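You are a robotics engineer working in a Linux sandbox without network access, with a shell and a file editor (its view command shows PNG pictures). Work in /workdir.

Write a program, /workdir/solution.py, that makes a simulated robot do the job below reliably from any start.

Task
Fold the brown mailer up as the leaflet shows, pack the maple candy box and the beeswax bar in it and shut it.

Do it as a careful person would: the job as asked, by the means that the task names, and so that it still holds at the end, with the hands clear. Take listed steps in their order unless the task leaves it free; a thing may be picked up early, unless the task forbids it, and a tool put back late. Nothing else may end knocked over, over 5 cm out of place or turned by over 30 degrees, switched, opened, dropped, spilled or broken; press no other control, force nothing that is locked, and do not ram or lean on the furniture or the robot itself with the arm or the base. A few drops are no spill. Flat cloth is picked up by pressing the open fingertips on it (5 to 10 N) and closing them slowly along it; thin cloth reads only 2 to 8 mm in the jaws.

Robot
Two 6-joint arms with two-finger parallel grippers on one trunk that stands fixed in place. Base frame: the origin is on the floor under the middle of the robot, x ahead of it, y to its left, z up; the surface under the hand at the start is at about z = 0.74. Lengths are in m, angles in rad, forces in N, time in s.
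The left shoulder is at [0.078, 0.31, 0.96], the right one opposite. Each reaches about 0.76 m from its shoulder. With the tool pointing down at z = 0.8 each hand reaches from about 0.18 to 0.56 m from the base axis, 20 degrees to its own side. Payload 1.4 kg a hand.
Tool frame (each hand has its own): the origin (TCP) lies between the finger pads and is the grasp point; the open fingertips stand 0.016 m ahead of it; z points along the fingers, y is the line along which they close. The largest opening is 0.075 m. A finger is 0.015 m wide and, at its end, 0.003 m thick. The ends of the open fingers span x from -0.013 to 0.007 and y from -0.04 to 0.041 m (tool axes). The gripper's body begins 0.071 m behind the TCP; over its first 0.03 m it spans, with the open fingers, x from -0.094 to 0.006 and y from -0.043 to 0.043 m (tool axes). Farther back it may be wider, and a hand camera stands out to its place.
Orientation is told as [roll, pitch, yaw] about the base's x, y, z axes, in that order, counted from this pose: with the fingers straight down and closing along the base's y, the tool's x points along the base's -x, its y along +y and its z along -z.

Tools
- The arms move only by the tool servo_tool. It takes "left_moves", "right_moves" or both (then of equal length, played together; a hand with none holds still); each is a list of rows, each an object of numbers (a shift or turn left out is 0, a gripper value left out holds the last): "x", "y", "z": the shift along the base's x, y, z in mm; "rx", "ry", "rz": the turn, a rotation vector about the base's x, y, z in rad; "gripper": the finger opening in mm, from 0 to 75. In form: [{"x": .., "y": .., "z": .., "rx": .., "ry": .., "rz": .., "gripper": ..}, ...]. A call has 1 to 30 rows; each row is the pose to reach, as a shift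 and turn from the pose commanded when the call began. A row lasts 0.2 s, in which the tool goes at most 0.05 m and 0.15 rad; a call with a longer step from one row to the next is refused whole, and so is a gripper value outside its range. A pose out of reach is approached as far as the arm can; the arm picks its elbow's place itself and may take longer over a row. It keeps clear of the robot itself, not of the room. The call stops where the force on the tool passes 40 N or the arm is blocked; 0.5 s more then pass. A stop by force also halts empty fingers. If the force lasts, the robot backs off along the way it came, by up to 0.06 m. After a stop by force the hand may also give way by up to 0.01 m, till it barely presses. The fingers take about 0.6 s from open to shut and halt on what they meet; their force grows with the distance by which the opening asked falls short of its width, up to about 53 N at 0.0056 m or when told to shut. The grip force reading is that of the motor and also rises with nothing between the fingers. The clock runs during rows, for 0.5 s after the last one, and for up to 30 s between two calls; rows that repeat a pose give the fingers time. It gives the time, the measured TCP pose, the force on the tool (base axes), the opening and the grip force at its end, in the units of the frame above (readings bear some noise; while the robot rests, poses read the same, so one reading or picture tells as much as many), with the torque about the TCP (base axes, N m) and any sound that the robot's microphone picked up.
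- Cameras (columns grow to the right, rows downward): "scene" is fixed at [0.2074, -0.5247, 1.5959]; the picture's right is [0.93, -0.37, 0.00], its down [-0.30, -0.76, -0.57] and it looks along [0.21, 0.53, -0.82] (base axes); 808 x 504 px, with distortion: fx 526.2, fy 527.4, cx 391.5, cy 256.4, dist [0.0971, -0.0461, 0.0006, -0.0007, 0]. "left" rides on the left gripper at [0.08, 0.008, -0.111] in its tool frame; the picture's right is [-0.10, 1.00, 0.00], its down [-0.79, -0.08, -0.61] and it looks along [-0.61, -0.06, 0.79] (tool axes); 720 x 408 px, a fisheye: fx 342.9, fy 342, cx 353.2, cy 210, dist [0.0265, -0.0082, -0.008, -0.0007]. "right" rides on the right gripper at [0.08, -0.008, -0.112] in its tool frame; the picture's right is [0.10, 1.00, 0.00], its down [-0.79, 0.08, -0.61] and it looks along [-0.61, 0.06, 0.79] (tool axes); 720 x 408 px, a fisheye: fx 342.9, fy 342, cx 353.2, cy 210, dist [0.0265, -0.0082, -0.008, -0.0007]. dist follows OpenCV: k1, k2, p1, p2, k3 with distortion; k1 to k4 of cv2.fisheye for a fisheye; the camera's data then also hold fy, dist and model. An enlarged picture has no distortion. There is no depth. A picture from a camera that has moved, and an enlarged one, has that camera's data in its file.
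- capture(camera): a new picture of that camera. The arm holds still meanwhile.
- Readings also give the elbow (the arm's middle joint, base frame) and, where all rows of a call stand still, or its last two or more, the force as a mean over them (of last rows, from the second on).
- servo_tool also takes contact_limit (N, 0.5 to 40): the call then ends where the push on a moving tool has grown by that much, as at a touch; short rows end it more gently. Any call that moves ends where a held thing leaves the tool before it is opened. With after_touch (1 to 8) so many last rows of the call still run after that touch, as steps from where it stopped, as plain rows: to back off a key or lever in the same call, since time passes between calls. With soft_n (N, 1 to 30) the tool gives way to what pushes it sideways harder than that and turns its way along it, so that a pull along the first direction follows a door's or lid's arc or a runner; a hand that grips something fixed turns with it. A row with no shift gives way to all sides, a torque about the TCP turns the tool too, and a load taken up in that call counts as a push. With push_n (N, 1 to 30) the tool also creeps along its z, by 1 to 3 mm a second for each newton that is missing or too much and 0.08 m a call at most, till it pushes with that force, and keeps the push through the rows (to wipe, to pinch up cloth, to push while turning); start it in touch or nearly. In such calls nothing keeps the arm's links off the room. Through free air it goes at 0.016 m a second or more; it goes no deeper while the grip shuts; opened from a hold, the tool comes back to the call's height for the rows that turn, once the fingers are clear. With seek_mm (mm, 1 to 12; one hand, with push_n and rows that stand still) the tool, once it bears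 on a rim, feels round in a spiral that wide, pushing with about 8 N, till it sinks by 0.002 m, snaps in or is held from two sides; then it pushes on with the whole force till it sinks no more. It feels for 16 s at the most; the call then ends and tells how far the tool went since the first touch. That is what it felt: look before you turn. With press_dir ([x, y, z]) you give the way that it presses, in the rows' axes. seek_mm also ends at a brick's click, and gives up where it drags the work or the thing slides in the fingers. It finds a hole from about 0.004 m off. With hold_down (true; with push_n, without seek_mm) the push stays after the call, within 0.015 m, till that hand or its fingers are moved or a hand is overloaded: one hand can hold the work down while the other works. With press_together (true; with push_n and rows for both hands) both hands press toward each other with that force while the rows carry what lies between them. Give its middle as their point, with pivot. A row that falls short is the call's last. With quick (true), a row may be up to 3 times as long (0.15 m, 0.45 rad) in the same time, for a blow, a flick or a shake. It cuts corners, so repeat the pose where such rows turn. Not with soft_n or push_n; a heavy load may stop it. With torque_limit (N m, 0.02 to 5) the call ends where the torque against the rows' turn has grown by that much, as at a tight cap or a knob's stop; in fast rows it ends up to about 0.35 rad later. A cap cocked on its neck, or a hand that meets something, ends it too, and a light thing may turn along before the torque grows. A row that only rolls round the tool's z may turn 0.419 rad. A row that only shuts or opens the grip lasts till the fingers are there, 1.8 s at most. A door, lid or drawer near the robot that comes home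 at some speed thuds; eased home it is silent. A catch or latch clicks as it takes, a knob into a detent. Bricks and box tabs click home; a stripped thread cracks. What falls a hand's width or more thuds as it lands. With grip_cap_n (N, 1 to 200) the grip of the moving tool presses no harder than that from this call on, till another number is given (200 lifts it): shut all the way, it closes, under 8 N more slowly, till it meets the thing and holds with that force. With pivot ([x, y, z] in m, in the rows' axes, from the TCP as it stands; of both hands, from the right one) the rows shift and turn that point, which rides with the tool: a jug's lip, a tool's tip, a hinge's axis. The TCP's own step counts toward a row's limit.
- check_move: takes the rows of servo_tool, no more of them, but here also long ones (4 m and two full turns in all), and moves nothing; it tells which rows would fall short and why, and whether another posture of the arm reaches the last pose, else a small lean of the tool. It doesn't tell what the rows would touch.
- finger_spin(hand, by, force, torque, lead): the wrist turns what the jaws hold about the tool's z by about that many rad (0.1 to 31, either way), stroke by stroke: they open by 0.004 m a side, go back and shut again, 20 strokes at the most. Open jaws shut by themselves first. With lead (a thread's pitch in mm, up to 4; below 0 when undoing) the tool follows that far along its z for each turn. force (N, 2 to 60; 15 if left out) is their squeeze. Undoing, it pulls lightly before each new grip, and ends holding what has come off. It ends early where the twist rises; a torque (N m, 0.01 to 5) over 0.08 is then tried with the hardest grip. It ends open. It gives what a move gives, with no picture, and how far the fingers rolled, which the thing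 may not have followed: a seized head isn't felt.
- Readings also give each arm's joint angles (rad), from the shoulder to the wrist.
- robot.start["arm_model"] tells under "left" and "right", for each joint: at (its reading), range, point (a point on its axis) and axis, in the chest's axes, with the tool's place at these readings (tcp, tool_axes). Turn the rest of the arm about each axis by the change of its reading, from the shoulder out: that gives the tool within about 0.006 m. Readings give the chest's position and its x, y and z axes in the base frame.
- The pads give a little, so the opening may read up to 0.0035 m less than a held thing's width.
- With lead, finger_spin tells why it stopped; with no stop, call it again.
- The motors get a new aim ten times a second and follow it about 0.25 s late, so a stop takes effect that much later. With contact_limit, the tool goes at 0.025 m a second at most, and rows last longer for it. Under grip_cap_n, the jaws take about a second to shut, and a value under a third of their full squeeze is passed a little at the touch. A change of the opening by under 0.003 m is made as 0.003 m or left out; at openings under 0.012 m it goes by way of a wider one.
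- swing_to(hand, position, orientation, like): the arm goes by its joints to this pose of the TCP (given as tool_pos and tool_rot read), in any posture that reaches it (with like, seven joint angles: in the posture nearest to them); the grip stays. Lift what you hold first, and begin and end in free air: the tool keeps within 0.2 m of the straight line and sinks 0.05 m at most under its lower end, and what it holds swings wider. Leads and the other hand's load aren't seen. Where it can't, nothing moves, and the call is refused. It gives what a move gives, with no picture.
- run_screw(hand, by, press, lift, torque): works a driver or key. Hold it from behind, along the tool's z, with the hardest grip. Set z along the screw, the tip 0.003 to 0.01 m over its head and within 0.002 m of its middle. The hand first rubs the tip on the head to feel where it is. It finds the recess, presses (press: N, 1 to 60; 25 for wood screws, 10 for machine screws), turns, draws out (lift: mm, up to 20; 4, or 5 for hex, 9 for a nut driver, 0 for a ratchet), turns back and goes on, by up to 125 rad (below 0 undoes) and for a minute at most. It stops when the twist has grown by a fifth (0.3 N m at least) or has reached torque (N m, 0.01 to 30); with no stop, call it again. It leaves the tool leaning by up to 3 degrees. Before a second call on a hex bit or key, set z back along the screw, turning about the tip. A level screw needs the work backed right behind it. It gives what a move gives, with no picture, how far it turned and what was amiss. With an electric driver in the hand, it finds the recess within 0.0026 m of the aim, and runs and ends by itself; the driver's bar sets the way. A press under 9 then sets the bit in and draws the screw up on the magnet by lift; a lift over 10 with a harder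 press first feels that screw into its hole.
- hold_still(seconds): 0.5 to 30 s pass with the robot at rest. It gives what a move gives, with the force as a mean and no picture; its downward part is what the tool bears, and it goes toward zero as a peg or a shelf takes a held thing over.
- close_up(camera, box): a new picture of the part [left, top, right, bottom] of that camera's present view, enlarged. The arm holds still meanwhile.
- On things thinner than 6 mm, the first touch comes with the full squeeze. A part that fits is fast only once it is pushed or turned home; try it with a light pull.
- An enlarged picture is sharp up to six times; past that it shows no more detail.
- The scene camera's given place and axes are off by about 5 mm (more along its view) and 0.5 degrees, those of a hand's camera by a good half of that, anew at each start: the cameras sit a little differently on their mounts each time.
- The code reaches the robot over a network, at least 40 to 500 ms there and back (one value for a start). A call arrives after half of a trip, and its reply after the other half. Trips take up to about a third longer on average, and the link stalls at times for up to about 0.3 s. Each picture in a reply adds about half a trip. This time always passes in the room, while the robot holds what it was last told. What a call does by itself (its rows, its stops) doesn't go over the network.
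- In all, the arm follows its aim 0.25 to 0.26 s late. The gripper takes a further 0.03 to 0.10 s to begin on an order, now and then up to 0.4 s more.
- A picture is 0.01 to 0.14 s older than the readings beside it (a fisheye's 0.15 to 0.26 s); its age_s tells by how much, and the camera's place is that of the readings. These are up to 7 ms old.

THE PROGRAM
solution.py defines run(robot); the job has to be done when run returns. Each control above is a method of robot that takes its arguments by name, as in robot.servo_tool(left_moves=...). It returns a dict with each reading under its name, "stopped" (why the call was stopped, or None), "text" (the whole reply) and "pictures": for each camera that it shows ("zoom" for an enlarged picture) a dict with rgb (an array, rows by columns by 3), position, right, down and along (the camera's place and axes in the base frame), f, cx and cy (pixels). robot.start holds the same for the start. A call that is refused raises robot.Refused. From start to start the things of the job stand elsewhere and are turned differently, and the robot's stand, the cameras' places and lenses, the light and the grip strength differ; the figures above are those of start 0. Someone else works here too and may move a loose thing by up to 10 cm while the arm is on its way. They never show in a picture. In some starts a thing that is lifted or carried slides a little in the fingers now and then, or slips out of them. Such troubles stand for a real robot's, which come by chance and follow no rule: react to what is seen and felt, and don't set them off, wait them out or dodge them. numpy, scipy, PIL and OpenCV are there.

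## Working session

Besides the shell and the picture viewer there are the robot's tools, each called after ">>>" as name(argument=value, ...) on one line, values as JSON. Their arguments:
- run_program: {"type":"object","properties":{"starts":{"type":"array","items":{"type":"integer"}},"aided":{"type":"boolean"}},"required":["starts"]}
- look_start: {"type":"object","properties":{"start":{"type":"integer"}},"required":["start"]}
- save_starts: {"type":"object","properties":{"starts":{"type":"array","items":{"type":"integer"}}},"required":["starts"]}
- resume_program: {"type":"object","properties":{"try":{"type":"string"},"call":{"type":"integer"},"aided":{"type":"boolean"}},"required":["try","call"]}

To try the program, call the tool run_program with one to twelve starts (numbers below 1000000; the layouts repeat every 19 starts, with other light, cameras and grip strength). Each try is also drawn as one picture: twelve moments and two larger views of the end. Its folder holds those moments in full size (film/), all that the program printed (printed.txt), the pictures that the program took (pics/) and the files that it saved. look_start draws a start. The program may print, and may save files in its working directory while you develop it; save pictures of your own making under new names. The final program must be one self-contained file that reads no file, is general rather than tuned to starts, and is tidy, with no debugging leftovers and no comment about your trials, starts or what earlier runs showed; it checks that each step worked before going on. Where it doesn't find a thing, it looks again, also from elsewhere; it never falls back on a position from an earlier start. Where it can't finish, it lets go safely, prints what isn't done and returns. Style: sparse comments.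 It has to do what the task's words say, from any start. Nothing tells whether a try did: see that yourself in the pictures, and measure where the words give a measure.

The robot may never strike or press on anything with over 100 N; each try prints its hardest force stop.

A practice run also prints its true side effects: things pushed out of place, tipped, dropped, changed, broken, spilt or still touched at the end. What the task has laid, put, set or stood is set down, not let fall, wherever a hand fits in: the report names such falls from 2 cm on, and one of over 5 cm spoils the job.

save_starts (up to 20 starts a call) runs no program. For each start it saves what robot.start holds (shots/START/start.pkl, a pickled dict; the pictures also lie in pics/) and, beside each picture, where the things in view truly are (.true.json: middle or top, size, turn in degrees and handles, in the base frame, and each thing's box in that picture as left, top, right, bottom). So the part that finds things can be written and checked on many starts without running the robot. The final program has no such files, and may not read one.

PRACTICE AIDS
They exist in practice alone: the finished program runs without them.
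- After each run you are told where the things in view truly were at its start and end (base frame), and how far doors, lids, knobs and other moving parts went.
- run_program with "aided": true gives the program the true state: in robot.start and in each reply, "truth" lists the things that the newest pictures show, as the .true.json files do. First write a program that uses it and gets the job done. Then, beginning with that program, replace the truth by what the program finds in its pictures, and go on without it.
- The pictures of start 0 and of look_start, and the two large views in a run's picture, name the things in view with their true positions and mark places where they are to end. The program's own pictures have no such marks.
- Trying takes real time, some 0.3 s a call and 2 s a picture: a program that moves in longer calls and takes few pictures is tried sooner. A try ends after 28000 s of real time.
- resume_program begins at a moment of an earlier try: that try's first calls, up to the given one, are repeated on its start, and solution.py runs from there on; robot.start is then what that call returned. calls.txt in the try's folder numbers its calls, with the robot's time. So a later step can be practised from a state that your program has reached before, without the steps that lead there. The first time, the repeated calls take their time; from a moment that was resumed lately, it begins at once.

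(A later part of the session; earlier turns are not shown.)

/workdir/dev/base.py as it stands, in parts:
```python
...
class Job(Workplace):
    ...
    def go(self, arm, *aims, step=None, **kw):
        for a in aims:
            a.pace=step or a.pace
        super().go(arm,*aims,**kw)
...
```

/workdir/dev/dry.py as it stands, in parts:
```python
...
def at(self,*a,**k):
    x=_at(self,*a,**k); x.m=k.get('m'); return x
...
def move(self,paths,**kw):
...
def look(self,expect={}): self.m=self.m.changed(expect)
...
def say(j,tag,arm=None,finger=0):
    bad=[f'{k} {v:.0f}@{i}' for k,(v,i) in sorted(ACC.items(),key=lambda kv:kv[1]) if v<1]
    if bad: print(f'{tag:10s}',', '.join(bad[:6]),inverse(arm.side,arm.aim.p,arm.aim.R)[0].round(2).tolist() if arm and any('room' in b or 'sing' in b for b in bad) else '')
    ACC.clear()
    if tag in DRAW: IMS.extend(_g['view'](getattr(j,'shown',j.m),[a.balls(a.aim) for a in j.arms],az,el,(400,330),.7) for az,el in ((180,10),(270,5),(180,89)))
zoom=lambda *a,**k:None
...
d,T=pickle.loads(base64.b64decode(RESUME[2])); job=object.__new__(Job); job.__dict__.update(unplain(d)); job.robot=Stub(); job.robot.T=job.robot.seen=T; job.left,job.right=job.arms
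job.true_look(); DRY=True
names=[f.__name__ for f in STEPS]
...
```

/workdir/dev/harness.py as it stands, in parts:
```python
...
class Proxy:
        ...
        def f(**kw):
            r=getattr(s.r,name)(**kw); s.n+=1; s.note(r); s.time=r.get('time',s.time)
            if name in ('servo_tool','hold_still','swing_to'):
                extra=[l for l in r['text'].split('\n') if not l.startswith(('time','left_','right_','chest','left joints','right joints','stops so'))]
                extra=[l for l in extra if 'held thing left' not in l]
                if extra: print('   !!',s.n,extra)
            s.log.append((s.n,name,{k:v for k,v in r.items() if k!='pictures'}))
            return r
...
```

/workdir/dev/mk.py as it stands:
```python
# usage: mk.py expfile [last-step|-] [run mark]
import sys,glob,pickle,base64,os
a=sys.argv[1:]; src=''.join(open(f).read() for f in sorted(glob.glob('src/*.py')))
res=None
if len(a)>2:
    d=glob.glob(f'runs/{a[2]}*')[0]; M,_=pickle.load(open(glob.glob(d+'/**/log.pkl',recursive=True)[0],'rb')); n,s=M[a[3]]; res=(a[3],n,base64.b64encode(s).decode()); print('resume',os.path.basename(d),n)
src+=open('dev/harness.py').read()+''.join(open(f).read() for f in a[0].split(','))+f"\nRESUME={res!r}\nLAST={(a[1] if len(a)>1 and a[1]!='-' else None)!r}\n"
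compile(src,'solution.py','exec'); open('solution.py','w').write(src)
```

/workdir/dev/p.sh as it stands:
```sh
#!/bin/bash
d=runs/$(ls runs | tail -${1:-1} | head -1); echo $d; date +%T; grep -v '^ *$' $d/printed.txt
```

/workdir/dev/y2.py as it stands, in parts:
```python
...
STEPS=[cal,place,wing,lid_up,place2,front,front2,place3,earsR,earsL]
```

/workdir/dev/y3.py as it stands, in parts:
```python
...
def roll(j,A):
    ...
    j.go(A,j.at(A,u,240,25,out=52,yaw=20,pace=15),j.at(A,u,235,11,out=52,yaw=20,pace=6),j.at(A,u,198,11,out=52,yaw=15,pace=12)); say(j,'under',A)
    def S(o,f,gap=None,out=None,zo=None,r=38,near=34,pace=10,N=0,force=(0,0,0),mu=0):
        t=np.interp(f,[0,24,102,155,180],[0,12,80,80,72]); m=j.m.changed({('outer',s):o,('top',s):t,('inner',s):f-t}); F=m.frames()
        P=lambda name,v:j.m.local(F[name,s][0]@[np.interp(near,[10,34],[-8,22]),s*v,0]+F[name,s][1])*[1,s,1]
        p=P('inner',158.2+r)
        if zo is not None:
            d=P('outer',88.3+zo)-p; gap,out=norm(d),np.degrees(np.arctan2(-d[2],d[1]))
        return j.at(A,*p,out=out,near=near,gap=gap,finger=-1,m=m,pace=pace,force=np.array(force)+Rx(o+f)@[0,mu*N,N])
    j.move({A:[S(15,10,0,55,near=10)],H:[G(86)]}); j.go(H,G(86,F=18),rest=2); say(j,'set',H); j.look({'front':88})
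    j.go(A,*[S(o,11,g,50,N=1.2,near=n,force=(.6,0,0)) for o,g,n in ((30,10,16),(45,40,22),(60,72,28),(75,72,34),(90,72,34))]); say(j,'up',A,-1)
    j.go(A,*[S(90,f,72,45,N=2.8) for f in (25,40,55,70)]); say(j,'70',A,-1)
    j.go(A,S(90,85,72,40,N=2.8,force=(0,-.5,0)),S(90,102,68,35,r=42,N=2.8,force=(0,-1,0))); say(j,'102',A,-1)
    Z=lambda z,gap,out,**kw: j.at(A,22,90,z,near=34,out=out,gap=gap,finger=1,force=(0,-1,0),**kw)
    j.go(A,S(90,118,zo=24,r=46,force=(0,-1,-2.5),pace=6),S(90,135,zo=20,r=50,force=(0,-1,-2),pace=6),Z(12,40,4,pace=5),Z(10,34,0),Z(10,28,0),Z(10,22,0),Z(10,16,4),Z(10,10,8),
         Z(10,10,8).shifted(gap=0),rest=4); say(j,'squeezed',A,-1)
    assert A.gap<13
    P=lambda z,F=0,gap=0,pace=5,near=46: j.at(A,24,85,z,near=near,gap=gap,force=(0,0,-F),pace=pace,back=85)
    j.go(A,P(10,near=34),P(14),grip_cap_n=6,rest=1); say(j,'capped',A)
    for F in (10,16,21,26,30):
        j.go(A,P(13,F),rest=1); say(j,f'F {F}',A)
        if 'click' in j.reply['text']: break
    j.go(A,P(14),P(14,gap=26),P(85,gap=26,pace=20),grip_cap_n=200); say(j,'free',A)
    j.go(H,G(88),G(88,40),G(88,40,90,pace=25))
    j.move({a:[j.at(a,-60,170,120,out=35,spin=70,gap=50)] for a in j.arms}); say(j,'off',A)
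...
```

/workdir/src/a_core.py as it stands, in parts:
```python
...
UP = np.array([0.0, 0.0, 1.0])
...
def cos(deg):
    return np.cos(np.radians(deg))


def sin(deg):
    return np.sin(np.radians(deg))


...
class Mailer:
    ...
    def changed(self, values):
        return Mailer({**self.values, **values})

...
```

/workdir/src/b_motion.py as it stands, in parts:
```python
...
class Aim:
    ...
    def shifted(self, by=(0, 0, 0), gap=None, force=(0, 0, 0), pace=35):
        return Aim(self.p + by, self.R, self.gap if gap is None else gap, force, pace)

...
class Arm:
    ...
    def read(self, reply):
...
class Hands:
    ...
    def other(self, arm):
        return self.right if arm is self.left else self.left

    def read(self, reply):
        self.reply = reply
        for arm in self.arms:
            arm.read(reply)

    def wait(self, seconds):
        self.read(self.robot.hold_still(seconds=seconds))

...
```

```bash
cd /workdir && grep -v '^ *$' runs/053_start4/printed.txt | grep -v tight | cut -c1-170; grep -v '^ *$' runs/038_start4/printed.txt | grep -v tight | cut -c1-170; grep -v '^ *$' runs/047_start4/printed.txt | grep -v tight | cut -c1-170
```

```text
 99   223s hold       l [ -5.9 149.8   0.6] e[-5.9 -0.2 -4.4] F[-0.2  1.6 27.5] g70 | 383,1,1,-2d,t0 front=85? back=76? lid=-25? Lfe=-6 Lbe=-7 Rfe=-6 Rbe=-7 Rw=9
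100   227s by back    r [ 80.5 115.2  24.3] e[-2.9 -0.7  2.5] F[ 3.3  0.4 -0.9] g0 | 383,1,1,-2d,t0 
101   230s e 45       r [ 38.3 118.8  34.2] e[-0.8  2.3  1.1] F[ 2.3  0.9 -1.3] g0 | 383,1,1,-2d,t0 back=91? Rbe=36
102   231s e 95       r [19.6 86.5 36.5] e[-4.  -0.3 -0.5] F[ 1.1  0.9 -1.3] g0 | 383,1,1,-2d,t0 back=82 Rbe=91
103   233s e 145      r [38.  56.5 37.9] e[ 4.  -1.4  3.5] F[-0.4  1.2  2.6] g0 | 383,1,1,-2d,t0 back=65 Rbe=134
104   240s held       r [42.1 57.2 39. ] e[ 8.1 -0.7  4.6] F[-1.   2.5  1.9] g0 | 383,1,1,-2d,t0 back=62
106   242s rel        r [ 36.2 143.8  73.7] e[8.3 0.5 7.8] F[ 1.3  0.  -1.1] g0 | 383,1,1,-2d,t0 Rbe=79
107   248s by front   r [-77.8 118.5  15.6] e[-2.2  0.8  0.2] F[-0.6  0.   1.7] g0 | 383,1,1,-2d,t0 
108   250s e 45       r [-41.5 118.9  14.9] e[-9.2  3.5 -4.6] F[-2.4  1.3  1.4] g0 | 383,1,1,-2d,t0 front=90 Rfe=23
109   251s e 95       r [-21.7  90.6  19.4] e[-4.3  4.  -1.5] F[-1.1  1.3  0.8] g0 | 383,1,1,-2d,t0 front=86 Rfe=90
110   253s e 145      r [-34.8  57.4  20.3] e[-5.   0.7  0.5] F[ 3.1  1.  -1.4] g0 | 383,1,1,-2d,t0 front=76 Rfe=145
111   260s held       r [-34.8  57.4  20.4] e[-5.   0.6  0.6] F[ 2.1  0.9 -1.1] g0 | 383,1,1,-2d,t0 
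113   262s rel        r [-12.3 140.5  54.5] e[ 9.4 -2.2  4. ] F[ 0.  -1.3 -2.1] g0 | 383,1,1,-2d,t0 Rfe=85
113   262s MARK earsR | 383,1,1,-2d,t0 front=76? back=62? lid=-25? Lfe=-6 Lbe=-7 Rfe=85 Rbe=79 Rw=9
115   270s hold       r [ -2.6 153.5   2. ] e[-2.6  3.5 -3. ] F[ 2.1  1.1 25.7] g69 | 383,1,1,-2d,t0 
116   274s by back    l [ 86.7 115.6  14.8] e[-0.7 -0.3  0.4] F[ 3.9 -0.2 -1.1] g0 | 383,1,1,-2d,t0 
117   276s e 45       l [ 45.5 119.1  34.8] e[-1.3  2.7 -0.9] F[ 1.8  1.2 -2.4] g0 | 383,1,1,-2d,t1 back=85 Lbe=28
118   278s e 95       l [26.8 87.2 39.6] e[-5.8  0.3 -3.5] F[ 1.5  0.5 -0.2] g0 | 383,1,1,-2d,t0 back=84 Lbe=92
119   280s e 145      l [44.3 57.1 42. ] e[ 2.1 -0.8  3.9] F[-0.7  0.2  2. ] g0 | 383,1,1,-2d,t0 back=60 Lbe=137
120   286s held       l [48.7 57.7 43.3] e[ 6.5 -0.2  5.2] F[-1.4  1.2  2.2] g0 | 383,1,1,-2d,t0 back=58
122   289s rel        l [ 41.6 146.6  77.3] e[5.  3.3 6.2] F[ 0.9 -0.1 -0.6] g0 | 383,1,1,-2d,t0 back=60? Lbe=81
123   295s by front   l [-79.5 119.6  11.9] e[-2.2  1.9 -0.3] F[-0.5  1.5  0.7] g0 | 383,1,1,-2d,t0 
124   297s e 45       l [-43.4 119.7  20. ] e[-8.2  4.3 -2.5] F[-2.2  1.6  0.6] g0 | 383,1,1,-2d,t0 front=86 Lfe=24
125   298s e 95       l [-23.6  90.2  24.9] e[-3.   3.5 -1.2] F[-2.1  2.4  1.2] g0 | 383,1,1,-2d,t0 Lfe=91
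126   300s e 145      l [-36.9  57.5  23.9] e[-4.3  0.8  0.8] F[ 2.7  1.6 -1.9] g0 | 383,1,1,-2d,t0 front=75 Lfe=145
127   307s held       l [-37.   57.4  23.9] e[-4.3  0.7  0.8] F[ 2.8  0.9 -0.8] g0 | 383,1,1,-2d,t0 
129   310s rel        l [-20.5 141.6  56.8] e[ 4.3 -1.1  1.8] F[ 0.2 -0.8 -1.3] g0 | 383,1,1,-2d,t0 Lfe=86
129   310s MARK earsL | 383,1,1,-2d,t0 front=75? back=60? lid=-25? Lfe=86 Lbe=81 Rfe=85 Rbe=79 Rw=9
132   321s pinch      r [-63.   46.9  42.5] e[ 4.2 -3.1  2.5] F[0.7 1.  1.2] g3 | 374,4,1,-2d,t0 front=89 back=63
133   322s lifted     r [-64.9  46.9  71.2] e[ 2.4 -3.1  1.2] F[ 0.5 -0.2 -1.7] g3 | 371,3,15,-2d,t15 front=74
134   324s under      l [-12.4 202.3   6.3] e[-0.4  4.3 -2.7] F[-1.2  2.5  1.3] g0 | 368,-8,15,-3d,t13 front=78 Lo=3
136   326s set        r [-55.8  53.2  41.9] e[-0.8  3.2  1.9] F[-1.4  3.   8.5] g3 | 382,-4,1,-3d,t0 front=91 Lo=11 Lt=8 Li=8
137   329s 60         l [-15.7  92.5  95.5] e[-3.5 -2.3  0.9] F[ 1.9  1.6 -0.9] g58 | 382,-4,0,-3d,t0 Lfe=89 Lbe=87 Lo=85 Lt=6 Li=5
138   332s 88         l [-15.4  44.2  70.2] e[-3.2 -1.8  5.1] F[-1.   2.5  2.9] g52 | 382,-4,0,-3d,t0 Lbe=96 Lo=90 Lt=64 Li=25
140   334s 135        l [-12.1  51.1  43.7] e[ 0.1 -1.5  3.7] F[-1.6  3.2  5. ] g38 | 382,-5,0,-3d,t0 Lbe=94 Lt=57 Li=76
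142   336s 178        l [-11.3  73.6  37.3] e[ 0.7 -3.3 12.5] F[-4.4  0.1 12.8] g14 | 382,-5,0,-3d,t0 Lbe=90 Lt=51 Li=116
144   338s squeezed   l [-11.3  73.6  37.3] e[ 0.7 -3.3 12.5] F[-3.4  0.4 11. ] g14 | 382,-5,0,-3d,t0 
146   340s eased      l [-9.7 63.8 36.5] e[ 2.4 -7.7 11.4] F[-3.  -0.3  8.2] g25 | 382,-4,0,-3d,t0 Lt=42 Li=110
147   342s again      l [-9.3 70.1 36. ] e[ 2.7 -4.7 11.1] F[-2.3  0.3 10.4] g19 | 382,-4,0,-3d,t0 back=64 Lt=44 Li=116
147   342s MARK rollL | 382,-4,0,-3d,t0 front=91 back=64 lid=-26? Lfe=90 Lbe=89 Lo=90 Lt=44 Li=116 Rfe=85 Rbe=79 Rw=9?
real 232
 49    85s hold       l [-30.8  25.5   1.9] e[-5.8  0.5 -3.1] F[-0.6  0.7 29.7] g56 | 310,9,0,-16d,t0 Rw=25
 50    88s in         r [178.9 113.8  13. ] e[0.7 3.8 0.6] F[-2.9  2.4  2. ] g50 | 310,9,0,-16d,t0 Rw=27
 51    90s pinch      r [179.4  94.7  26.1] e[ 1.4 -0.8  1.1] F[ 0.9 -0.4  2.4] g2 | 310,9,0,-16d,t0 Rw=51
 53    92s w 40       r [138.6 100.2  93.4] e[ 1.3 -0.6 -1.7] F[ 2.8 -3.2 -4.9] g2 | 310,9,1,-16d,t0 back=38 lid=2 Rw=39
 54    94s w 70       r [ 89.4 106.3 118.8] e[ 0.3  0.4 -1.8] F[ 2.1 -1.  -2.6] g2 | 310,9,0,-16d,t0 back=69 Rw=17
 55    96s w 100      r [ 52.2 107.8 123.2] e[ 5.   1.1 -1.2] F[ 4.2 -0.3 -2.4] g2 | 310,9,0,-16d,t0 back=94 lid=-3 Rw=-6
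 56    97s w 120      r [ 38.  108.1 119.5] e[8.9 1.8 2.6] F[3.9 6.7 8.4] g2 | 310,9,0,-16d,t0 back=108 lid=-16 Rw=-10
 57    98s down       r [ 40.4 107.2 120.1] e[11.3  0.9  3.1] F[ 0.5  9.2 16.5] g2 | 310,9,0,-16d,t0 back=108 lid=-16 Rw=-11
 58   102s free       r [ 35.9 107.2 117.9] e[6.9 1.  0.9] F[ 1.   4.  10.8] g2 | 310,9,0,-16d,t0 back=114? lid=-23 Rw=-12
 59   104s w 148      r [ 14.2 104.9  99.9] e[ 6.  -1.1  4.2] F[ 1.1  5.3 16.3] g2 | 309,13,2,-14d,t1 back=141? lid=-50 Lbe=-8 Rbe=-8 Rw=-12
 60   105s F 17 147   r [ 12.2 105.5  96.7] e[ 6.1 -0.5  4.7] F[-0.1  3.6 15.9] g2 | 309,13,2,-14d,t1 back=144? lid=-54 Lbe=-15 Rbe=-15 Rw=-13
 61   106s F 20 149   r [ 10.4 105.8  94.9] e[ 4.4 -0.2  3. ] F[ 0.7  2.  15.5] g2 | 309,13,2,-14d,t1 back=146? lid=-55 Lbe=-20 Rbe=-21 Rw=-13
 63   116s held 146   r [ 10.7 103.3  97. ] e[ 3.6 -2.6  3.2] F[-0.5  0.   7. ] g2 | 309,14,1,-14d,t1 back=144? lid=-54 Lbe=-20 Rbe=-20 Rw=-13
 64   118s up         r [ 77.4 105.8 117.2] e[ 1.2 -1.1 -1.3] F[-0.8 -0.9  0. ] g2 | 311,12,1,-17d,t0 back=93 lid=-27 Lbe=-7 Rbe=-7 Rw=-5
 65   120s rel        r [ 90.4 169.5 112. ] e[10.2  2.7 -4.7] F[-1.1 -1.5  0. ] g40 | 309,13,0,-17d,t0 back=80? lid=-27 Lbe=-7 Rbe=-7 Rw=-2
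 66   120s MARK lid_up | 309,13,0,-17d,t0 back=80? lid=-27 Lbe=-7 Rbe=-7 Rw=-2
 70   136s dragged    | 392,7,1,-4d,t0 back=75? lid=-27? Lbe=-7 Rbe=-7 Rw=-2
 70   136s MARK place2 | 392,7,1,-4d,t0 back=75? lid=-27? Lbe=-7 Rbe=-7 Rw=-2
 72   144s hold       l [-4.5 18.6  0.6] e[-6.5 -1.4 -4.4] F[ 1.9  1.  29. ] g44 | 392,6,0,-4d,t0 back=75 lid=-27 Lbe=-7 Rbe=-7? Rw=-2?
 74   148s touch      r [-132.2   37.6    1.3] e[-18.7   7.3  -2.6] F[-5.6  5.4  8.3] g31 | 392,6,0,-4d,t0 back=75 lid=-27 Lbe=-7 Rbe=-7 Rw=-2?
 75   149s touch      r [-70.4  24.7  20. ] e[46.  -3.9 19.6] F[-0.2 -0.6 -1.9] g31 | 392,6,0,-4d,t0 back=75 lid=-27 Lbe=-7 Rbe=-7 Rw=-2?
 77   152s lift       r [-53.8  23.6  56.7] e[53.  -5.1 23.3] F[ 0.7 -0.7 -0.3] g31 | 392,6,0,-4d,t0 back=75 lid=-27 Lbe=-7 Rbe=-7 Rw=-2?
 78   155s lift       r [-43.7  33.9  64.5] e[45.   4.9 12. ] F[-0.3 -0.2 -1.6] g31 | 392,6,0,-4d,t0 back=75 lid=-27 Lbe=-7 Rbe=-7 Rw=-2?
 80   157s rel        r [-126.5   31.9   50.6] e[1.7 1.9 1. ] F[ 1.  -1.1  0. ] g31 | 392,6,0,-4d,t0 back=75 lid=-27 Lbe=-7 Rbe=-7 Rw=-2?
 80   157s MARK front | 392,6,0,-4d,t0 back=75 lid=-27 Lbe=-7 Rbe=-7 Rw=-2?
 82   162s hold       l [17.2 33.   0.3] e[-4.8  3.  -4.7] F[ 0.2  0.5 28.4] g7 | 392,6,0,-4d,t0 back=75 lid=-27 Lbe=-7 Rbe=-7 Rw=-2?
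   !! 83 ['stopped in row 2 (right hand): the force on the tool passed its limit at 76 N (the readings are from after the stop); the commanded pose is now the measured on
Traceback (most recent call last):
  File "solution.py", line 602, in run
    f(job); mark(job,f.__name__)
    ~^^^^^
  File "solution.py", line 705, in front2
    j.go(R,j.at(R,-126,v,14,**kw))
    ~~~~^^^^^^^^^^^^^^^^^^^^^^^^^^
  File "solution.py", line 626, in go
    super().go(arm,*aims,**kw)
    ~~~~~~~~~~^^^^^^^^^^^^^^^^
  File "solution.py", line 309, in go
    self.move({arm: aims}, **options)
    ~~~~~~~~~^^^^^^^^^^^^^^^^^^^^^^^^
  File "solution.py", line 334, in move
    raise Trouble('an arm was stopped')
<run_path>.Trouble: an arm was stopped
 83   163s failed     | 392,6,0,-4d,t0 back=75 lid=-27 Lbe=-7 Rbe=-7 Rw=-2?
real 124
 72   144s hold       l [-79.9  26.    6.3] e[-1.9 -4.   1.3] F[ 1.  -0.  18.2] g21 | 392,7,1,-4d,t0 back=75 lid=-27? Lbe=-7 Rbe=-7 Rw=-2
 73   146s pinch      r [ 81.8 102.6 117.9] e[-6.2  1.  -4.6] F[ 2.3 -0.4 -1.5] g2 | 393,7,4,-4d,t4 front=4 back=74 lid=-27 Lbe=-7? Rbe=-7 Rw=36
 74   153s up         r [-62.7 109.5 180.2] e[ 4.4  7.9 -4.7] F[ 2.   2.  -1.5] g2 | 364,1,44,-8d,t52 front=52 back=75 lid=-32 Lbe=-7 Lo=2 Rbe=-7 Rw=33
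 75   154s half       r [ 14.7 107.6 160.5] e[ 1.5  6.1 -6.9] F[-1.4  0.3 -1.1] g2 | 384,4,26,-5d,t27 front=27 back=75 lid=-26 Lbe=-7? Lo=3 Rbe=-7 Rw=36
 76   156s off        l [-70.7  76.7  70.9] e[ 7.3 -3.3  5.9] F[ 0.4 -0.3 -1.2] g21 | 390,8,27,-16d,t22 front=26 back=78 lid=-24 Lbe=-7 Rbe=-7 Rw=23
 77   160s down       r [116.5 172.1 102.8] e[ 3.4  5.1 -2.9] F[-2.5  0.6  0.3] g60 | 416,17,0,-13d,t0 front=26 back=77? lid=-24 Lbe=-7? Rbe=-7 Rw=9
 77   160s MARK front | 416,17,0,-13d,t0 front=26 back=77? lid=-24 Lbe=-7? Rbe=-7 Rw=9
 79   166s hold       l [15.2 59.7 -1.1] e[-4.8 -0.3 -6.1] F[-0.1 -0.6 27.1] g10 | 416,17,0,-13d,t0 front=26 back=77 lid=-24 Lbe=-7 Rbe=-7 Rw=9?
 80   168s low        r [-118.8   50.4   12. ] e[-1.8  5.4 -2. ] F[-0.7 -0.9  1.4] g0 | 416,17,0,-13d,t0 front=26 back=77 lid=-24 Lbe=-7 Rbe=-7? Rw=9?
 81   171s w 60       r [-90.5  48.4  39.9] e[-8.   3.4 -3.8] F[-3.8 -0.4 -1.9] g0 | 416,17,0,-13d,t0 front=60 back=77 lid=-24 Lbe=-7 Rbe=-7? Rw=9?
 82   173s w 100      r [-45.4  48.   48.7] e[ 3.9  3.  -2.3] F[-4.7  1.  -0.1] g0 | 416,17,0,-13d,t0 front=105 back=77 lid=-24? Lbe=-7 Rbe=-7 Rw=9?
 83   175s w 130      r [-21.2  48.7  37.9] e[ 3.8  3.7 -3.1] F[-4.   2.1  5.2] g0 | 416,17,0,-13d,t0 front=136 back=77 lid=-24? Lfe=-2 Lbe=-7 Rfe=-2 Rbe=-7 Rw=9?
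 84   176s F 9        r [-18.7  48.3  35.4] e[-0.4  3.3  0.3] F[-7.8  2.3 10.9] g0 | 416,17,0,-13d,t0 front=140 back=77 lid=-24? Lfe=-10 Lbe=-7 Rfe=-10 Rbe=-7 Rw=9?
 85   178s F 12       r [-19.   48.2  34.8] e[-3.1  3.2  2.4] F[-8.9  3.4 16.8] g0 | 416,17,0,-13d,t0 front=140 back=77 lid=-24? Lfe=-10 Lbe=-7 Rfe=-10 Rbe=-7 Rw=9?
 86   179s F 15       r [-20.5  46.9  32.7] e[-6.2  1.9  2.4] F[-9.7  2.4 17.9] g0 | 416,17,0,-13d,t0 front=140 back=77 lid=-24? Lfe=-11 Lbe=-7 Rfe=-11 Rbe=-7 Rw=9?
 87   180s F 18       r [-21.5  46.   31.1] e[-8.8  1.   3. ] F[-9.2  3.8 22.8] g0 | 416,17,0,-13d,t0 front=141 back=77 lid=-24? Lfe=-12 Lbe=-7 Rfe=-12 Rbe=-7 Rw=9?
 88   181s F 21       r [-20.7  46.1  30.5] e[-8.   1.1  2.4] F[-11.4   4.2  25.1] g0 | 416,17,0,-13d,t0 front=142 back=77 lid=-24? Lfe=-14 Lbe=-7 Rfe=-14 Rbe=-7 Rw=9?
 89   183s F 24       r [-20.2  46.2  29.8] e[-7.5  1.2  1.7] F[-12.    1.9  27.8] g0 | 416,17,0,-13d,t0 front=142 back=77 lid=-24? Lfe=-15 Lbe=-7 Rfe=-15 Rbe=-7 Rw=9?
 90   191s held       r [-19.9  46.1  29.7] e[-7.2  1.1  1.6] F[-11.1   1.5  26.9] g0 | 416,17,0,-13d,t0 front=143 back=77 lid=-24? Lfe=-17 Lbe=-7 Rfe=-17 Rbe=-7 Rw=9?
 91   197s rel        r [-91.   46.6  95.9] e[0.9 1.6 1.2] F[ 1.4  0.2 -1.2] g0 | 416,17,0,-13d,t0 front=85 back=77 lid=-24 Lfe=-6 Lbe=-7 Rfe=-6 Rbe=-7? Rw=9?
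 93   199s MARK front2 | 416,17,0,-13d,t0 front=85 back=77 lid=-24 Lfe=-6 Lbe=-7 Rfe=-6 Rbe=-7? Rw=9?
 95   206s hold       l [ -2.4 142.5   3.5] e[-2.4  2.5 -1.5] F[ 2.1 -0.  26.7] g50 | 406,56,1,-11d,t0 front=84 back=75 lid=-26? Lfe=-6 Lbe=-7 Rfe=-6? Rbe=-7 Rw=9
 96   208s by front   r [-79.8 118.6  16.4] e[-1.9  2.5  0.4] F[ 0.   1.1 -0.2] g0 | 406,56,1,-11d,t0 front=84 back=75 lid=-26? Lfe=-6 Lbe=-7 Rfe=-6 Rbe=-7? Rw=9?
 97   211s e 60       r [-39.9 116.5  13.9] e[-14.4   6.1  -5.2] F[-4.1  4.   1.6] g0 | 406,56,1,-11d,t0 front=96? back=75 lid=-26? Lfe=-6 Lbe=-7 Rfe=28 Rbe=-7 Rw=9?
 98   212s e 110      r [-47.6  99.7  11.6] e[-29.1  20.4  -7.8] F[-5.3 10.5  6.2] g0 | 407,56,4,-10d,t2 front=107 back=76? lid=-26? Lfe=-6 Lbe=-7 Lo=2 Rfe=30 Rbe=-7 Ro=-
 99   214s e 150      r [-52.5  42.3  24.3] e[-20.1 -12.3   6.4] F[-1.6  0.   2.1] g0 | 407,57,2,-10d,t1 front=118 back=75 lid=-26? Lfe=-6 Lbe=-7 Rfe=10 Rbe=-7 Ro=-4 Rt=2
100   220s held       r [-56.2  45.5  23. ] e[-23.8  -9.1   5.1] F[-1.8  1.5  0.7] g0 | 407,57,2,-10d,t1 front=116 back=75 lid=-26? Lfe=-6 Lbe=-7 Rfe=9 Rbe=-7 Ro=-3 Rt=2 
102   223s rel        r [-18.5 144.8  54.5] e[ 3.4 -0.6  5.1] F[ 0.9 -1.1 -0.5] g0 | 409,55,1,-9d,t0 front=86? back=75 lid=-26? Lfe=-6 Lbe=-7 Rfe=12 Rbe=-7 Rw=9?
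103   226s by back    r [ 86.9 132.4   8.3] e[ 5.9 16.7 -7.7] F[-0.8  4.5  2.2] g0 | 409,56,0,-9d,t0 front=85? back=76 lid=-26? Lfe=-6 Lbe=-7 Rfe=12? Rbe=-15 Rw=9
104   228s e 60       r [ 26.8 111.4  23.2] e[-3.   1.  -1.1] F[ 0.1  1.2 -1.8] g0 | 409,56,1,-9d,t0 front=85? back=74? lid=-26? Lfe=-6 Lbe=-7 Rfe=12 Rbe=60 Rw=9
105   230s e 110      r [24.9 72.7 30.6] e[ 2.  -6.7  5.5] F[-1.3  2.5  1.2] g0 | 409,56,1,-9d,t0 front=85? back=73 lid=-26? Lfe=-6 Lbe=-7 Rfe=12 Rbe=114 Rw=9
106   231s e 150      r [57.8 35.1 41.6] e[ 21.8 -19.5  20.8] F[-2.   0.9  2.1] g0 | 409,56,1,-9d,t0 front=85 back=58 lid=-26 Lfe=-6 Lbe=-7 Rfe=12 Rbe=163 Rw=9
107   238s held       r [58.7 38.8 40.6] e[ 22.7 -15.8  19.7] F[-2.5  1.   1.2] g0 | 409,56,0,-9d,t0 front=85 back=58 lid=-26 Lfe=-6 Lbe=-7 Rfe=12 Rbe=162 Rw=9
109   240s rel        r [ 31.1 142.3  58.6] e[ 4.7 -3.1  3.5] F[ 0.6 -0.7 -0.6] g0 | 409,56,1,-9d,t0 front=85? back=60 lid=-25? Lfe=-6 Lbe=-7 Rfe=12 Rbe=96 Rw=9
109   240s MARK earsR | 409,56,1,-9d,t0 front=85? back=60 lid=-25? Lfe=-6 Lbe=-7 Rfe=12 Rbe=96 Rw=9
111   248s hold       r [ -4.8 144.7  -0.4] e[-4.8  4.7 -5.4] F[-2.4  0.6 27.6] g50 | 409,56,1,-9d,t0 front=85? back=59? lid=-25? Lfe=-6 Lbe=-7 Rfe=12 Rbe=96 Rw=9
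112   250s by front   l [-83.4 115.9  13.1] e[-5.7 -0.2 -2.9] F[ 1.9  1.1 -1.2] g0 | 409,56,1,-9d,t0 front=85 back=59? lid=-25? Lfe=-6 Lbe=-7 Rfe=12 Rbe=96 Rw=9
113   252s e 60       l [-31.3 110.9  17.2] e[-6.1  0.6 -1.6] F[-2.9  1.7  0.7] g0 | 409,56,2,-9d,t1 front=95 back=60? lid=-26? Lfe=47 Lbe=-7 Lo=-2 Rfe=12 Rbe=96 Rw=9
114   254s e 110      l [-23.2  76.3  21.2] e[-5.  -3.1  2.2] F[-0.8  1.1  1. ] g0 | 409,56,1,-9d,t0 front=81 back=60 lid=-26? Lfe=112 Lbe=-7 Rfe=12 Rbe=96 Rw=9?
115   256s e 150      l [-49.   44.3  19.7] e[-16.8 -10.3   2.1] F[-1.5  0.5  0.4] g0 | 409,56,1,-9d,t0 front=75 back=60 lid=-26? Lfe=172 Lbe=-7 Rfe=12 Rbe=96 Rw=9?
116   262s held       l [-49.8  45.9  19.6] e[-17.7  -8.7   2. ] F[-1.3 -0.   0.3] g0 | 409,56,1,-9d,t0 front=74 back=60 lid=-26? Lfe=172 Lbe=-7 Rfe=12 Rbe=96 Rw=9?
118   265s rel        l [-16.6 144.5  48.3] e[ 5.  -0.8 -0.7] F[-0.1 -0.3 -1.2] g0 | 409,56,1,-9d,t0 front=73? back=59? lid=-25? Lfe=102 Lbe=-7 Rfe=12 Rbe=96 Rw=9
119   268s by back    l [ 87.8 133.   11.8] e[ 2.7 17.4 -4.2] F[ 2.   4.6 -1.6] g0 | 409,56,2,-9d,t1 front=74? back=61 lid=-24? Lfe=102 Lbe=-17 Rfe=12 Rbe=96 Rw=9?
120   270s e 60       l [ 32.  112.9  30.9] e[-8.3  2.5 -1.8] F[-0.9  1.3 -0.2] g0 | 409,56,1,-9d,t0 front=73? back=63 lid=-26? Lfe=102 Lbe=59 Rfe=12 Rbe=96 Rw=9?
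121   272s e 110      l [31.6 78.2 32. ] e[-2.3 -1.2 -2.2] F[ 1.9  2.5 -0.2] g0 | 409,56,1,-9d,t0 front=73? back=64 lid=-26? Lfe=102 Lbe=109 Rfe=12 Rbe=96 Rw=9?
122   274s e 150      l [59.2 39.7 34.9] e[ 15.5 -14.9   9.3] F[ 0.2 -0.1 -0.3] g0 | 409,56,1,-9d,t0 front=73? back=60 lid=-26 Lfe=102 Lbe=170 Rfe=12 Rbe=96 Rw=9?
123   280s held       l [62.5 42.4 35. ] e[ 18.8 -12.2   9.4] F[ 0.8 -0.9 -0.6] g0 | 409,56,1,-9d,t0 front=73? back=59 lid=-26 Lfe=102 Lbe=172 Rfe=12 Rbe=96 Rw=9?
125   283s rel        l [ 41.4 148.6  60.1] e[ 4.1  3.2 -4. ] F[ 0.1  0.1 -0.5] g0 | 409,56,1,-9d,t0 front=73? back=59? lid=-25? Lfe=102 Lbe=102 Rfe=12 Rbe=96 Rw=9
125   283s MARK earsL | 409,56,1,-9d,t0 front=73? back=59? lid=-25? Lfe=102 Lbe=102 Rfe=12 Rbe=96 Rw=9
real 218
```

```bash
cd /workdir && python3 - <<'E'
s=open('dev/y3.py').read()
s=s.replace("r=38,near=34","r=38,near=44").replace("np.interp(near,[10,34],[-8,22])","np.interp(near,[10,44],[-8,30])").replace("((30,10,16),(45,40,22),(60,72,28),(75,72,34),(90,72,34))","((30,10,18),(45,40,26),(60,72,34),(75,72,42),(90,72,44))")
s=s.replace("j.at(A,22,90,z,near=34,out=out,gap=gap,finger=1,force=(0,-1,0),**kw)","j.at(A,30,90,z,near=44,out=out,gap=gap,finger=1,force=(0,-1,-1.5 if gap>25 else 0),**kw)")
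s=s.replace("""Z(12,40,4,pace=5),Z(10,34,0),Z(10,28,0),Z(10,22,0),Z(10,16,4),Z(10,10,8),
         Z(10,10,8).shifted(gap=0)""","""Z(14,40,4,pace=5),Z(14,34,0),Z(14,28,0),Z(15,22,0),Z(16,16,3),Z(16,10,6),
         Z(16,10,6).shifted(gap=0)""")
s=s.replace("near=46: j.at(A,24,85","near=44: j.at(A,30,85").replace("P(10,near=34),P(14),grip","P(14),grip").replace("P(13,F)","P(12,F)")
open('dev/y3.py','w').write(s)
E
sed -i 's/^job.true_look(); DRY=True/job.true_look(); DRY=True; job.reply={"text":""}/' dev/dry.py
python3 dev/mk.py dev/base.py,dev/x1.py,dev/y2.py,dev/y3.py - 072 rollL
```

```text
resume 072_start4 160
```

>>> resume_program(try="072_start4", call=160, aided=true)

```text
start 4: the program ran to its end; ended at 423 s after 18 calls; force stops 0; side effects: none; picture: runs/074_start4/film.png
truly, at the start (base frame, m): brown mailer middle [0.419, 0.02, 0.741], turned -72.0 degrees; maple candy box middle [0.542, 0.26, 0.749], turned -105.0 degrees; brown mailer inside top [0.423, 0.021, 0.743], turned -72.0 degrees; beeswax bar middle [0.485, -0.336, 0.748], turned 107.0 degrees; brown mailer right front ear middle [0.372, -0.109, 0.741], turned to -0.0 degrees (shut 90.0, open 0.0); brown mailer front wall middle [0.338, -0.006, 0.741], turned to 0.0 degrees (shut 90.0, open 0.0); brown mailer right outer wall middle [0.455, -0.094, 0.741], turned to -0.0 degrees (shut 90.0, open 0.0); brown mailer right wall top middle [0.466, -0.128, 0.741], turned to 0.0 degrees (shut 90.0, open 0.0); brown mailer right inner wall middle [0.476, -0.16, 0.741], turned to 0.0 degrees (shut 90.0, open 0.0); brown mailer left front ear middle [0.306, 0.098, 0.741], turned to -0.0 degrees (shut 90.0, open 0.0); brown mailer right back ear middle [0.532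, -0.058, 0.741], turned to 0.0 degrees (shut 90.0, open 0.0); brown mailer back wall middle [0.5, 0.046, 0.741], turned to -0.0 degrees (shut 90.0, open 0.0); brown mailer left outer wall middle [0.382, 0.134, 0.741], turned to -0.0 degrees (shut 90.0, open 0.0); brown mailer left inner wall middle [0.361, 0.2, 0.741], turned to 0.0 degrees (shut 90.0, open 0.0); brown mailer left wall top middle [0.372, 0.167, 0.741], turned to 0.0 degrees (shut 90.0, open 0.0); brown mailer right lid wing middle [0.611, -0.024, 0.741], turned to 0.0 degrees (shut 90.0, open 0.0)
truly, at the end (base frame, m): brown mailer middle [0.38, 0.006, 0.741], turned -93.0 degrees; maple candy box middle [0.542, 0.26, 0.749], turned -105.0 degrees; beeswax bar middle [0.485, -0.336, 0.748], turned 107.0 degrees; brown mailer left wall top middle [0.385, 0.091, 0.805], turned to 89.2 degrees (shut 90.0, open 0.0); brown mailer right wall top middle [0.376, -0.079, 0.805], turned to 80.5 degrees (shut 90.0, open 0.0); brown mailer left front ear middle [0.354, 0.092, 0.772], turned to 89.5 degrees (shut 90.0, open 0.0); brown mailer left lid wing middle [0.443, 0.103, 0.857], turned to 1.1 degrees (shut 90.0, open 0.0); brown mailer right lid wing middle [0.43, -0.097, 0.857], turned to 10.7 degrees (shut 90.0, open 0.0); brown mailer right front ear middle [0.346, -0.078, 0.772], turned to 89.5 degrees (shut 90.0, open 0.0); brown mailer left outer wall middle [0.385, 0.094, 0.773], turned to 89.6 degrees (shut 90.0, open 0.0); brown mailer right outer wall middle [0.376, -0.083, 0.773], turned to 89.6 degrees (shut 90.0, open 0.0); brown mailer left inner wall middle [0.384, 0.087, 0.774], turned to 90.1 degrees (shut 90.0, open 0.0); brown mailer right inner wall middle [0.376, -0.076, 0.775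], turned to 98.8 degrees (shut 90.0, open 0.0); brown mailer left back ear middle [0.415, 0.089, 0.772], turned to 89.5 degrees (shut 90.0, open 0.0); brown mailer right back ear middle [0.407, -0.081, 0.772], turned to 89.5 degrees (shut 90.0, open 0.0); brown mailer front wall middle [0.326, 0.008, 0.773], turned to 89.0 degrees (shut 90.0, open 0.0)
truly, parts that move: brown mailer right front ear turns from 90 (shut) to 0 (open) degrees: -0 at the start, -0 to 90 on the way, 89.5 at the end; brown mailer front wall turns from 90 (shut) to 0 (open) degrees: 0 at the start, 0 to 89 on the way, 89 at the end; brown mailer right outer wall turns from 90 (shut) to 0 (open) degrees: -0 at the start, -0 to 90.4 on the way, 89.6 at the end; brown mailer right wall top turns from 90 (shut) to 0 (open) degrees: 0 at the start, 0 to 98.7 on the way, 80.5 at the end; brown mailer right inner wall turns from 90 (shut) to 0 (open) degrees: 0 at the start, 0 to 110.4 on the way, 98.8 at the end; brown mailer left front ear turns from 90 (shut) to 0 (open) degrees: -0 at the start, -0 to 90 on the way, 89.5 at the end; brown mailer right back ear turns from 90 (shut) to 0 (open) degrees: 0 at the start, 0 to 90 on the way, 89.5 at the end; brown mailer back wall turns from 90 (shut) to 0 (open) degrees: -0 at the start, -0 to 88.8 on the way, 88.8 at the end
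```

```bash
cd /workdir && dev/p.sh | grep -v tight
```

```text
runs/074_start4
13:02:46
165   392s pinch      l [-55.7  43.8  32.2] e[-0.8 -1.2 -2.2] F[0.7 0.8 1.5] g2 | 381,-1,1,-4d,t0 front=88 back=88 Lfe=90 Lbe=90 Lo=90 Lt=89 Li=90 Rfe=85 Rbe=79? Rw=9?
166   393s lifted     l [-56.8  52.6  36.2] e[-1.6  3.1 -3.2] F[ 2.1 -1.1 -0.1] g2 | 380,4,9,-3d,t6 Ro=20?
167   396s under      r [ -7.7 198.5  11.5] e[0.3 0.5 0.5] F[-1.2  0.7  0.6] g0 | 379,4,9,-3d,t6 Ro=0
169   400s set        l [-58.   46.5  32.2] e[-1.7  1.5 -2.1] F[ 0.4 -0.3 16.2] g2 | 379,1,2,-3d,t2 Ro=15 Rt=8 Ri=7
170   403s up         r [ 29.4  79.9 109.8] e[-0.4 -1.8  0.8] F[-0.6  1.8  2.3] g72 | 386,9,1,0d,t0 lid=-4? Rfe=89 Rbe=89 Ro=90 Rt=4 Ri=3
171   405s 70         r [28.  46.6 79.4] e[-2.4 -0.9 -3.7] F[-0.1  1.2  3.2] g72 | 386,9,1,0d,t0 Rt=60 Ri=13
172   407s 102        r [28.9 40.  54.8] e[-1.2 -0.  -3.6] F[-0.   1.1  2.9] g68 | 386,9,1,0d,t0 Rt=99 Ri=11
173   411s squeezed   r [29.4 74.5 21.1] e[-0.3 -5.8  4.4] F[-0.  -7.1  0.8] g9 | 386,6,2,-2d,t2 Rt=70 Ri=110
174   412s capped     r [31.6 79.6 16.8] e[ 1.6 -5.4  2.8] F[-0.7  1.   2. ] g10 | 386,5,1,-2d,t0 front=86 Rt=79 Ri=102
   !! 175 ['heard: click, click']
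175   414s F 10       r [32.2 78.4 13.6] e[ 2.2 -6.6  1.6] F[-0.5 -0.3 11. ] g9 | 386,5,1,-2d,t0 Rt=80 Ri=100
176   417s free       r [31.7 81.5 88.7] e[ 1.7 -3.5  3.7] F[-0.3 -0.4 -2.2] g26 | 386,5,3,-2d,t3 front=89 back=92?
178   422s off        r [-54.1 168.4 119. ] e[ 5.9 -1.6 -1. ] F[-0.6 -0.4  0. ] g50 | 380,6,0,-3d,t0 back=89?
178   422s MARK rollR | 380,6,0,-3d,t0 front=89? back=89? lid=-3? Lfe=90 Lbe=90 Lo=90 Lt=89 Li=90 Rfe=90 Rbe=90 Ro=90 Rt=80 Ri=99 Rw=11
real 92
```

```bash
cd /workdir && cat dev/k2.py; cat > dev/y5.py <<'E'
def wing_in(j,A):
    H=j.other(A); wing='wing',A.side; j.look(); l0,a0=j.m['lid'],j.m[wing]
    def W(a,gap=0,d=0,l=0,pace=20,T=0):
        return j.at(A,180+d*sin(50),112+d*cos(50),1.4,out=90,near=-50,gap=gap,m=j.m.changed({'lid':l,wing:a}),panel=wing,pace=pace)
    P=lambda z,F=0,pace=30,gap=40: j.at(H,-12,84,z,out=50,spin=90,gap=gap,force=(0,0,-F),pace=pace)
    j.move({H:[P(130),P(80),P(68,pace=5),P(68,18)],A:[W(a0,50,55,l0,35)]}); say(j,'hold',H); j.look()
    j.go(A,W(a0,50,0,l0),W(a0,0,0,l0),rest=3); say(j,'pinch',A)
    for b0,b1 in ((10,50),(60,100),(110,150)):
        j.go(A,*[W(a) for a in range(b0,b1+1,10)]); say(j,f'a {b1}',A)
    j.wait(7); say(j,'held',A); zoom(j)
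    j.go(A,*[W(a) for a in range(140,89,-10)],W(90,30),W(90,30,60)); say(j,'rel',A); j.look({wing:90})
    j.move({H:[P(68),P(130)],A:[W(45,30,90),W(0,30,90)]}); say(j,'off',A)
def wingL(j): wing_in(j,j.left)
def wingR(j): wing_in(j,j.right)
STEPS+=[wingL,wingR]
E
echo 'python3 dev/mk.py dev/base.py,dev/x1.py,dev/y2.py,dev/y3.py,dev/y5.py "$@"' > dev/m.sh; chmod +x dev/m.sh; dev/m.sh wingL 074 rollR; python3 dev/dry.py pinch 'a 150'
```

```text
__name__='x'
exec(open('/workdir/dev/k1.py').read())
for x,y,yaw in ((380,0,0),(390,0,-6),(370,0,6)):
    M=Mailer(dict(x=x,y=y,yaw=yaw)|BOX)
    res=[]
    for near in (-10,-20,-30,-40,-50):
      for a0 in (0,15,30):
        for a1 in (0,-15):
            res.append((path([(1,M.changed({'back':min(92,60+64*t),'lid':35+90*t-min(92,60+64*t),('wing',1):a0+(a1-a0)*min(1,t*1.5)}),('wing',1),178,100,near,0) for t in np.linspace(0,1,9)]),near,a0,a1))
    print(x,y,yaw,' lid',sorted(res)[::-1][:7])
resume 074_start4 178
-- wingL
pinch      l:Lw -1@1 
a 50       l:Lw -1@1 
a 100      l:Lw -1@0 
a 150      l:arms -45@4, l:body/tuck -19@4, l:tuck -8@4, l:room -4@4, l:Lw -1@3 [-0.79, 0.84, 1.07, 1.41, 0.9, -1.84]
rel        l:body/tuck -17@0, l:arms -14@0, l:tuck -2@0, l:Lw -1@1 
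```

View /workdir/dev/a.png

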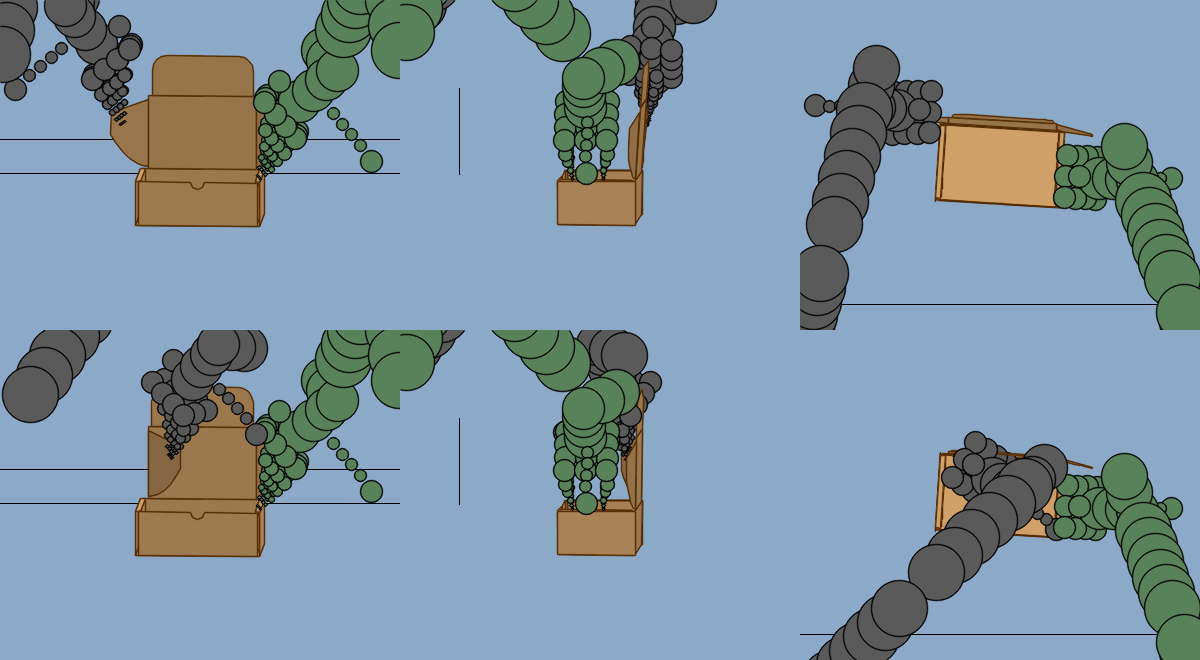

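```bash
cd /workdir && cat > dev/y5.py <<'E'
def wings(j):
    j.look(); l0=j.m['lid']
    def W(A,a=None,gap=0,d=0,pace=20):
        wing='wing',A.side
        return j.at(A,180+d*sin(50),110+d*cos(50),1.4,out=90,near=-50,gap=gap,m=j.m.changed({wing:j.m[wing] if a is None else a}),panel=wing,pace=pace)
    both=lambda f,**kw: j.move({A:f(A) for A in j.arms},**kw)
    both(lambda A:[W(A,gap=50,d=60,pace=35)]); say(j,'by')
    both(lambda A:[W(A,gap=50),W(A)],rest=3); say(j,'pinch',j.left)
    both(lambda A:[W(A,a) for a in range(15,96,10)]); say(j,'95',j.left); j.wait(5)
    both(lambda A:[W(A,a) for a in range(85,54,-10)]+[W(A,55,30),W(A,55,30,65)]); say(j,'rel',j.left); j.look({('wing',1):55,('wing',-1):55})
    def Q(A,v,gap,behind,F=0,pace=10,a=55):
        return j.at(A,178,v,-behind,out=90,near=-22,gap=gap,finger=1,force=(0,-F,0),panel='lid',pace=pace,m=j.m.changed({('wing',1):a,('wing',-1):a}))
    both(lambda A:[Q(A,140,36,7,pace=30).shifted(UP*50),Q(A,125,36,7,pace=25),Q(A,100,36,7)]); say(j,'ready',j.left)
    both(lambda A:[Q(A,78,42,5,2,a=90),Q(A,55,42,2,3,a=120)]); say(j,'120',j.left)
    both(lambda A:[Q(A,38,38,0,2,a=140),Q(A,25,34,0,1,a=145),Q(A,25,28,0,a=153)],rest=3); say(j,'153',j.left); j.wait(7); say(j,'held',j.right); zoom(j)
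    both(lambda A:[Q(A,25,66,4),Q(A,130,66,4,pace=25)]); say(j,'off',j.left); j.look({('wing',1):90,('wing',-1):90})
def tuck(j):
    A,H=j.right,j.left; j.look(); l0=j.m['lid']
    def G(gap=0,h=38,F=0,pace=12): return j.at(H,-55,45,1.4+h,out=40,spin=90,gap=gap,force=(0,0,-F),pace=pace)
    def T(t,l=l0,gap=0,d=0,F=0,pace=20):
        return j.at(A,252+d*sin(50),35+d*cos(50),1.4,out=90,near=-50,gap=gap,m=j.m.changed({'lid':l,'tuck':t}),panel='tuck',pace=pace).shifted(force=j.m.R[:,0]*F,pace=pace)
    j.move({H:[j.at(H,-40,150,120,out=40,spin=60,gap=30),G(30,90,pace=30)],A:[A.aim.shifted(UP*100),T(0,gap=50,d=60,pace=35)]}); say(j,'by',A)
    j.move({H:[G(30),G(),G(F=10)],A:[T(0,gap=50),T(0)]},rest=3); say(j,'pinch',A)
    L=lambda t: min(l0,85-t)
    for t0,t1 in ((10,60),(70,110)):
        j.go(A,*[T(t,L(t),F=2) for t in range(t0,t1+1,10)]); say(j,f't {t1}',A)
    j.wait(7); say(j,'held',A); zoom(j)
    j.go(A,*[T(t,85-t) for t in range(100,49,-10)]); j.wait(2); say(j,'fwd',A)
    j.go(A,T(60,15),T(60,15,30),T(60,15,30,60)); say(j,'rel',A); j.look({'lid':15,'tuck':62})
    j.go(H,G(),G(30),G(30,90,pace=25),j.at(H,-40,190,100,out=40,spin=90,gap=70))
STEPS+=[wings,tuck]
E
dev/m.sh - 074 rollR; python3 dev/dry.py 95 153 't 110'
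```

```text
resume 074_start4 178
-- wings
pinch      l:Lw -1@1, r:Rw -1@1 
95         l:arms -20@8, r:arms -20@8, l:Lw -4@0, r:Rw -3@0 
rel        l:Lw -1@2, r:Rw -1@2 
153        r:body/tuck -8@2, l:body/tuck -8@2, r:body/lid -0@2, l:body/lid -0@2, r:tuck -0@0, r:lid -0@0 
off        l:body/tuck -15@0, r:body/tuck -15@0, l:body/Lw -11@0, r:body/Rw -11@0, l:Lw -6@0, r:Rw -6@0 
-- tuck
pinch      l:front -2@1, r:tuck -1@1 
t 60       r:tuck -4@0 
t 110      r:room -43@2, r:body/Rw -15@4, r:Rw -10@4 [0.72, 0.63, 2.6, -1.54, 1.65, -1.5]
fwd        r:room -91@5, r:Rw -3@0 [1.05, 0.66, 2.84, -1.54, 1.98, -1.47]
rel        r:room -32@0 [0.98, 0.02, 2.99, -1.22, 1.88, -1.32]
end        l:body/tuck -16@2, l:tuck -12@3, l:body/Lw -11@0, l:Lw -2@2, l:front -2@0 
```

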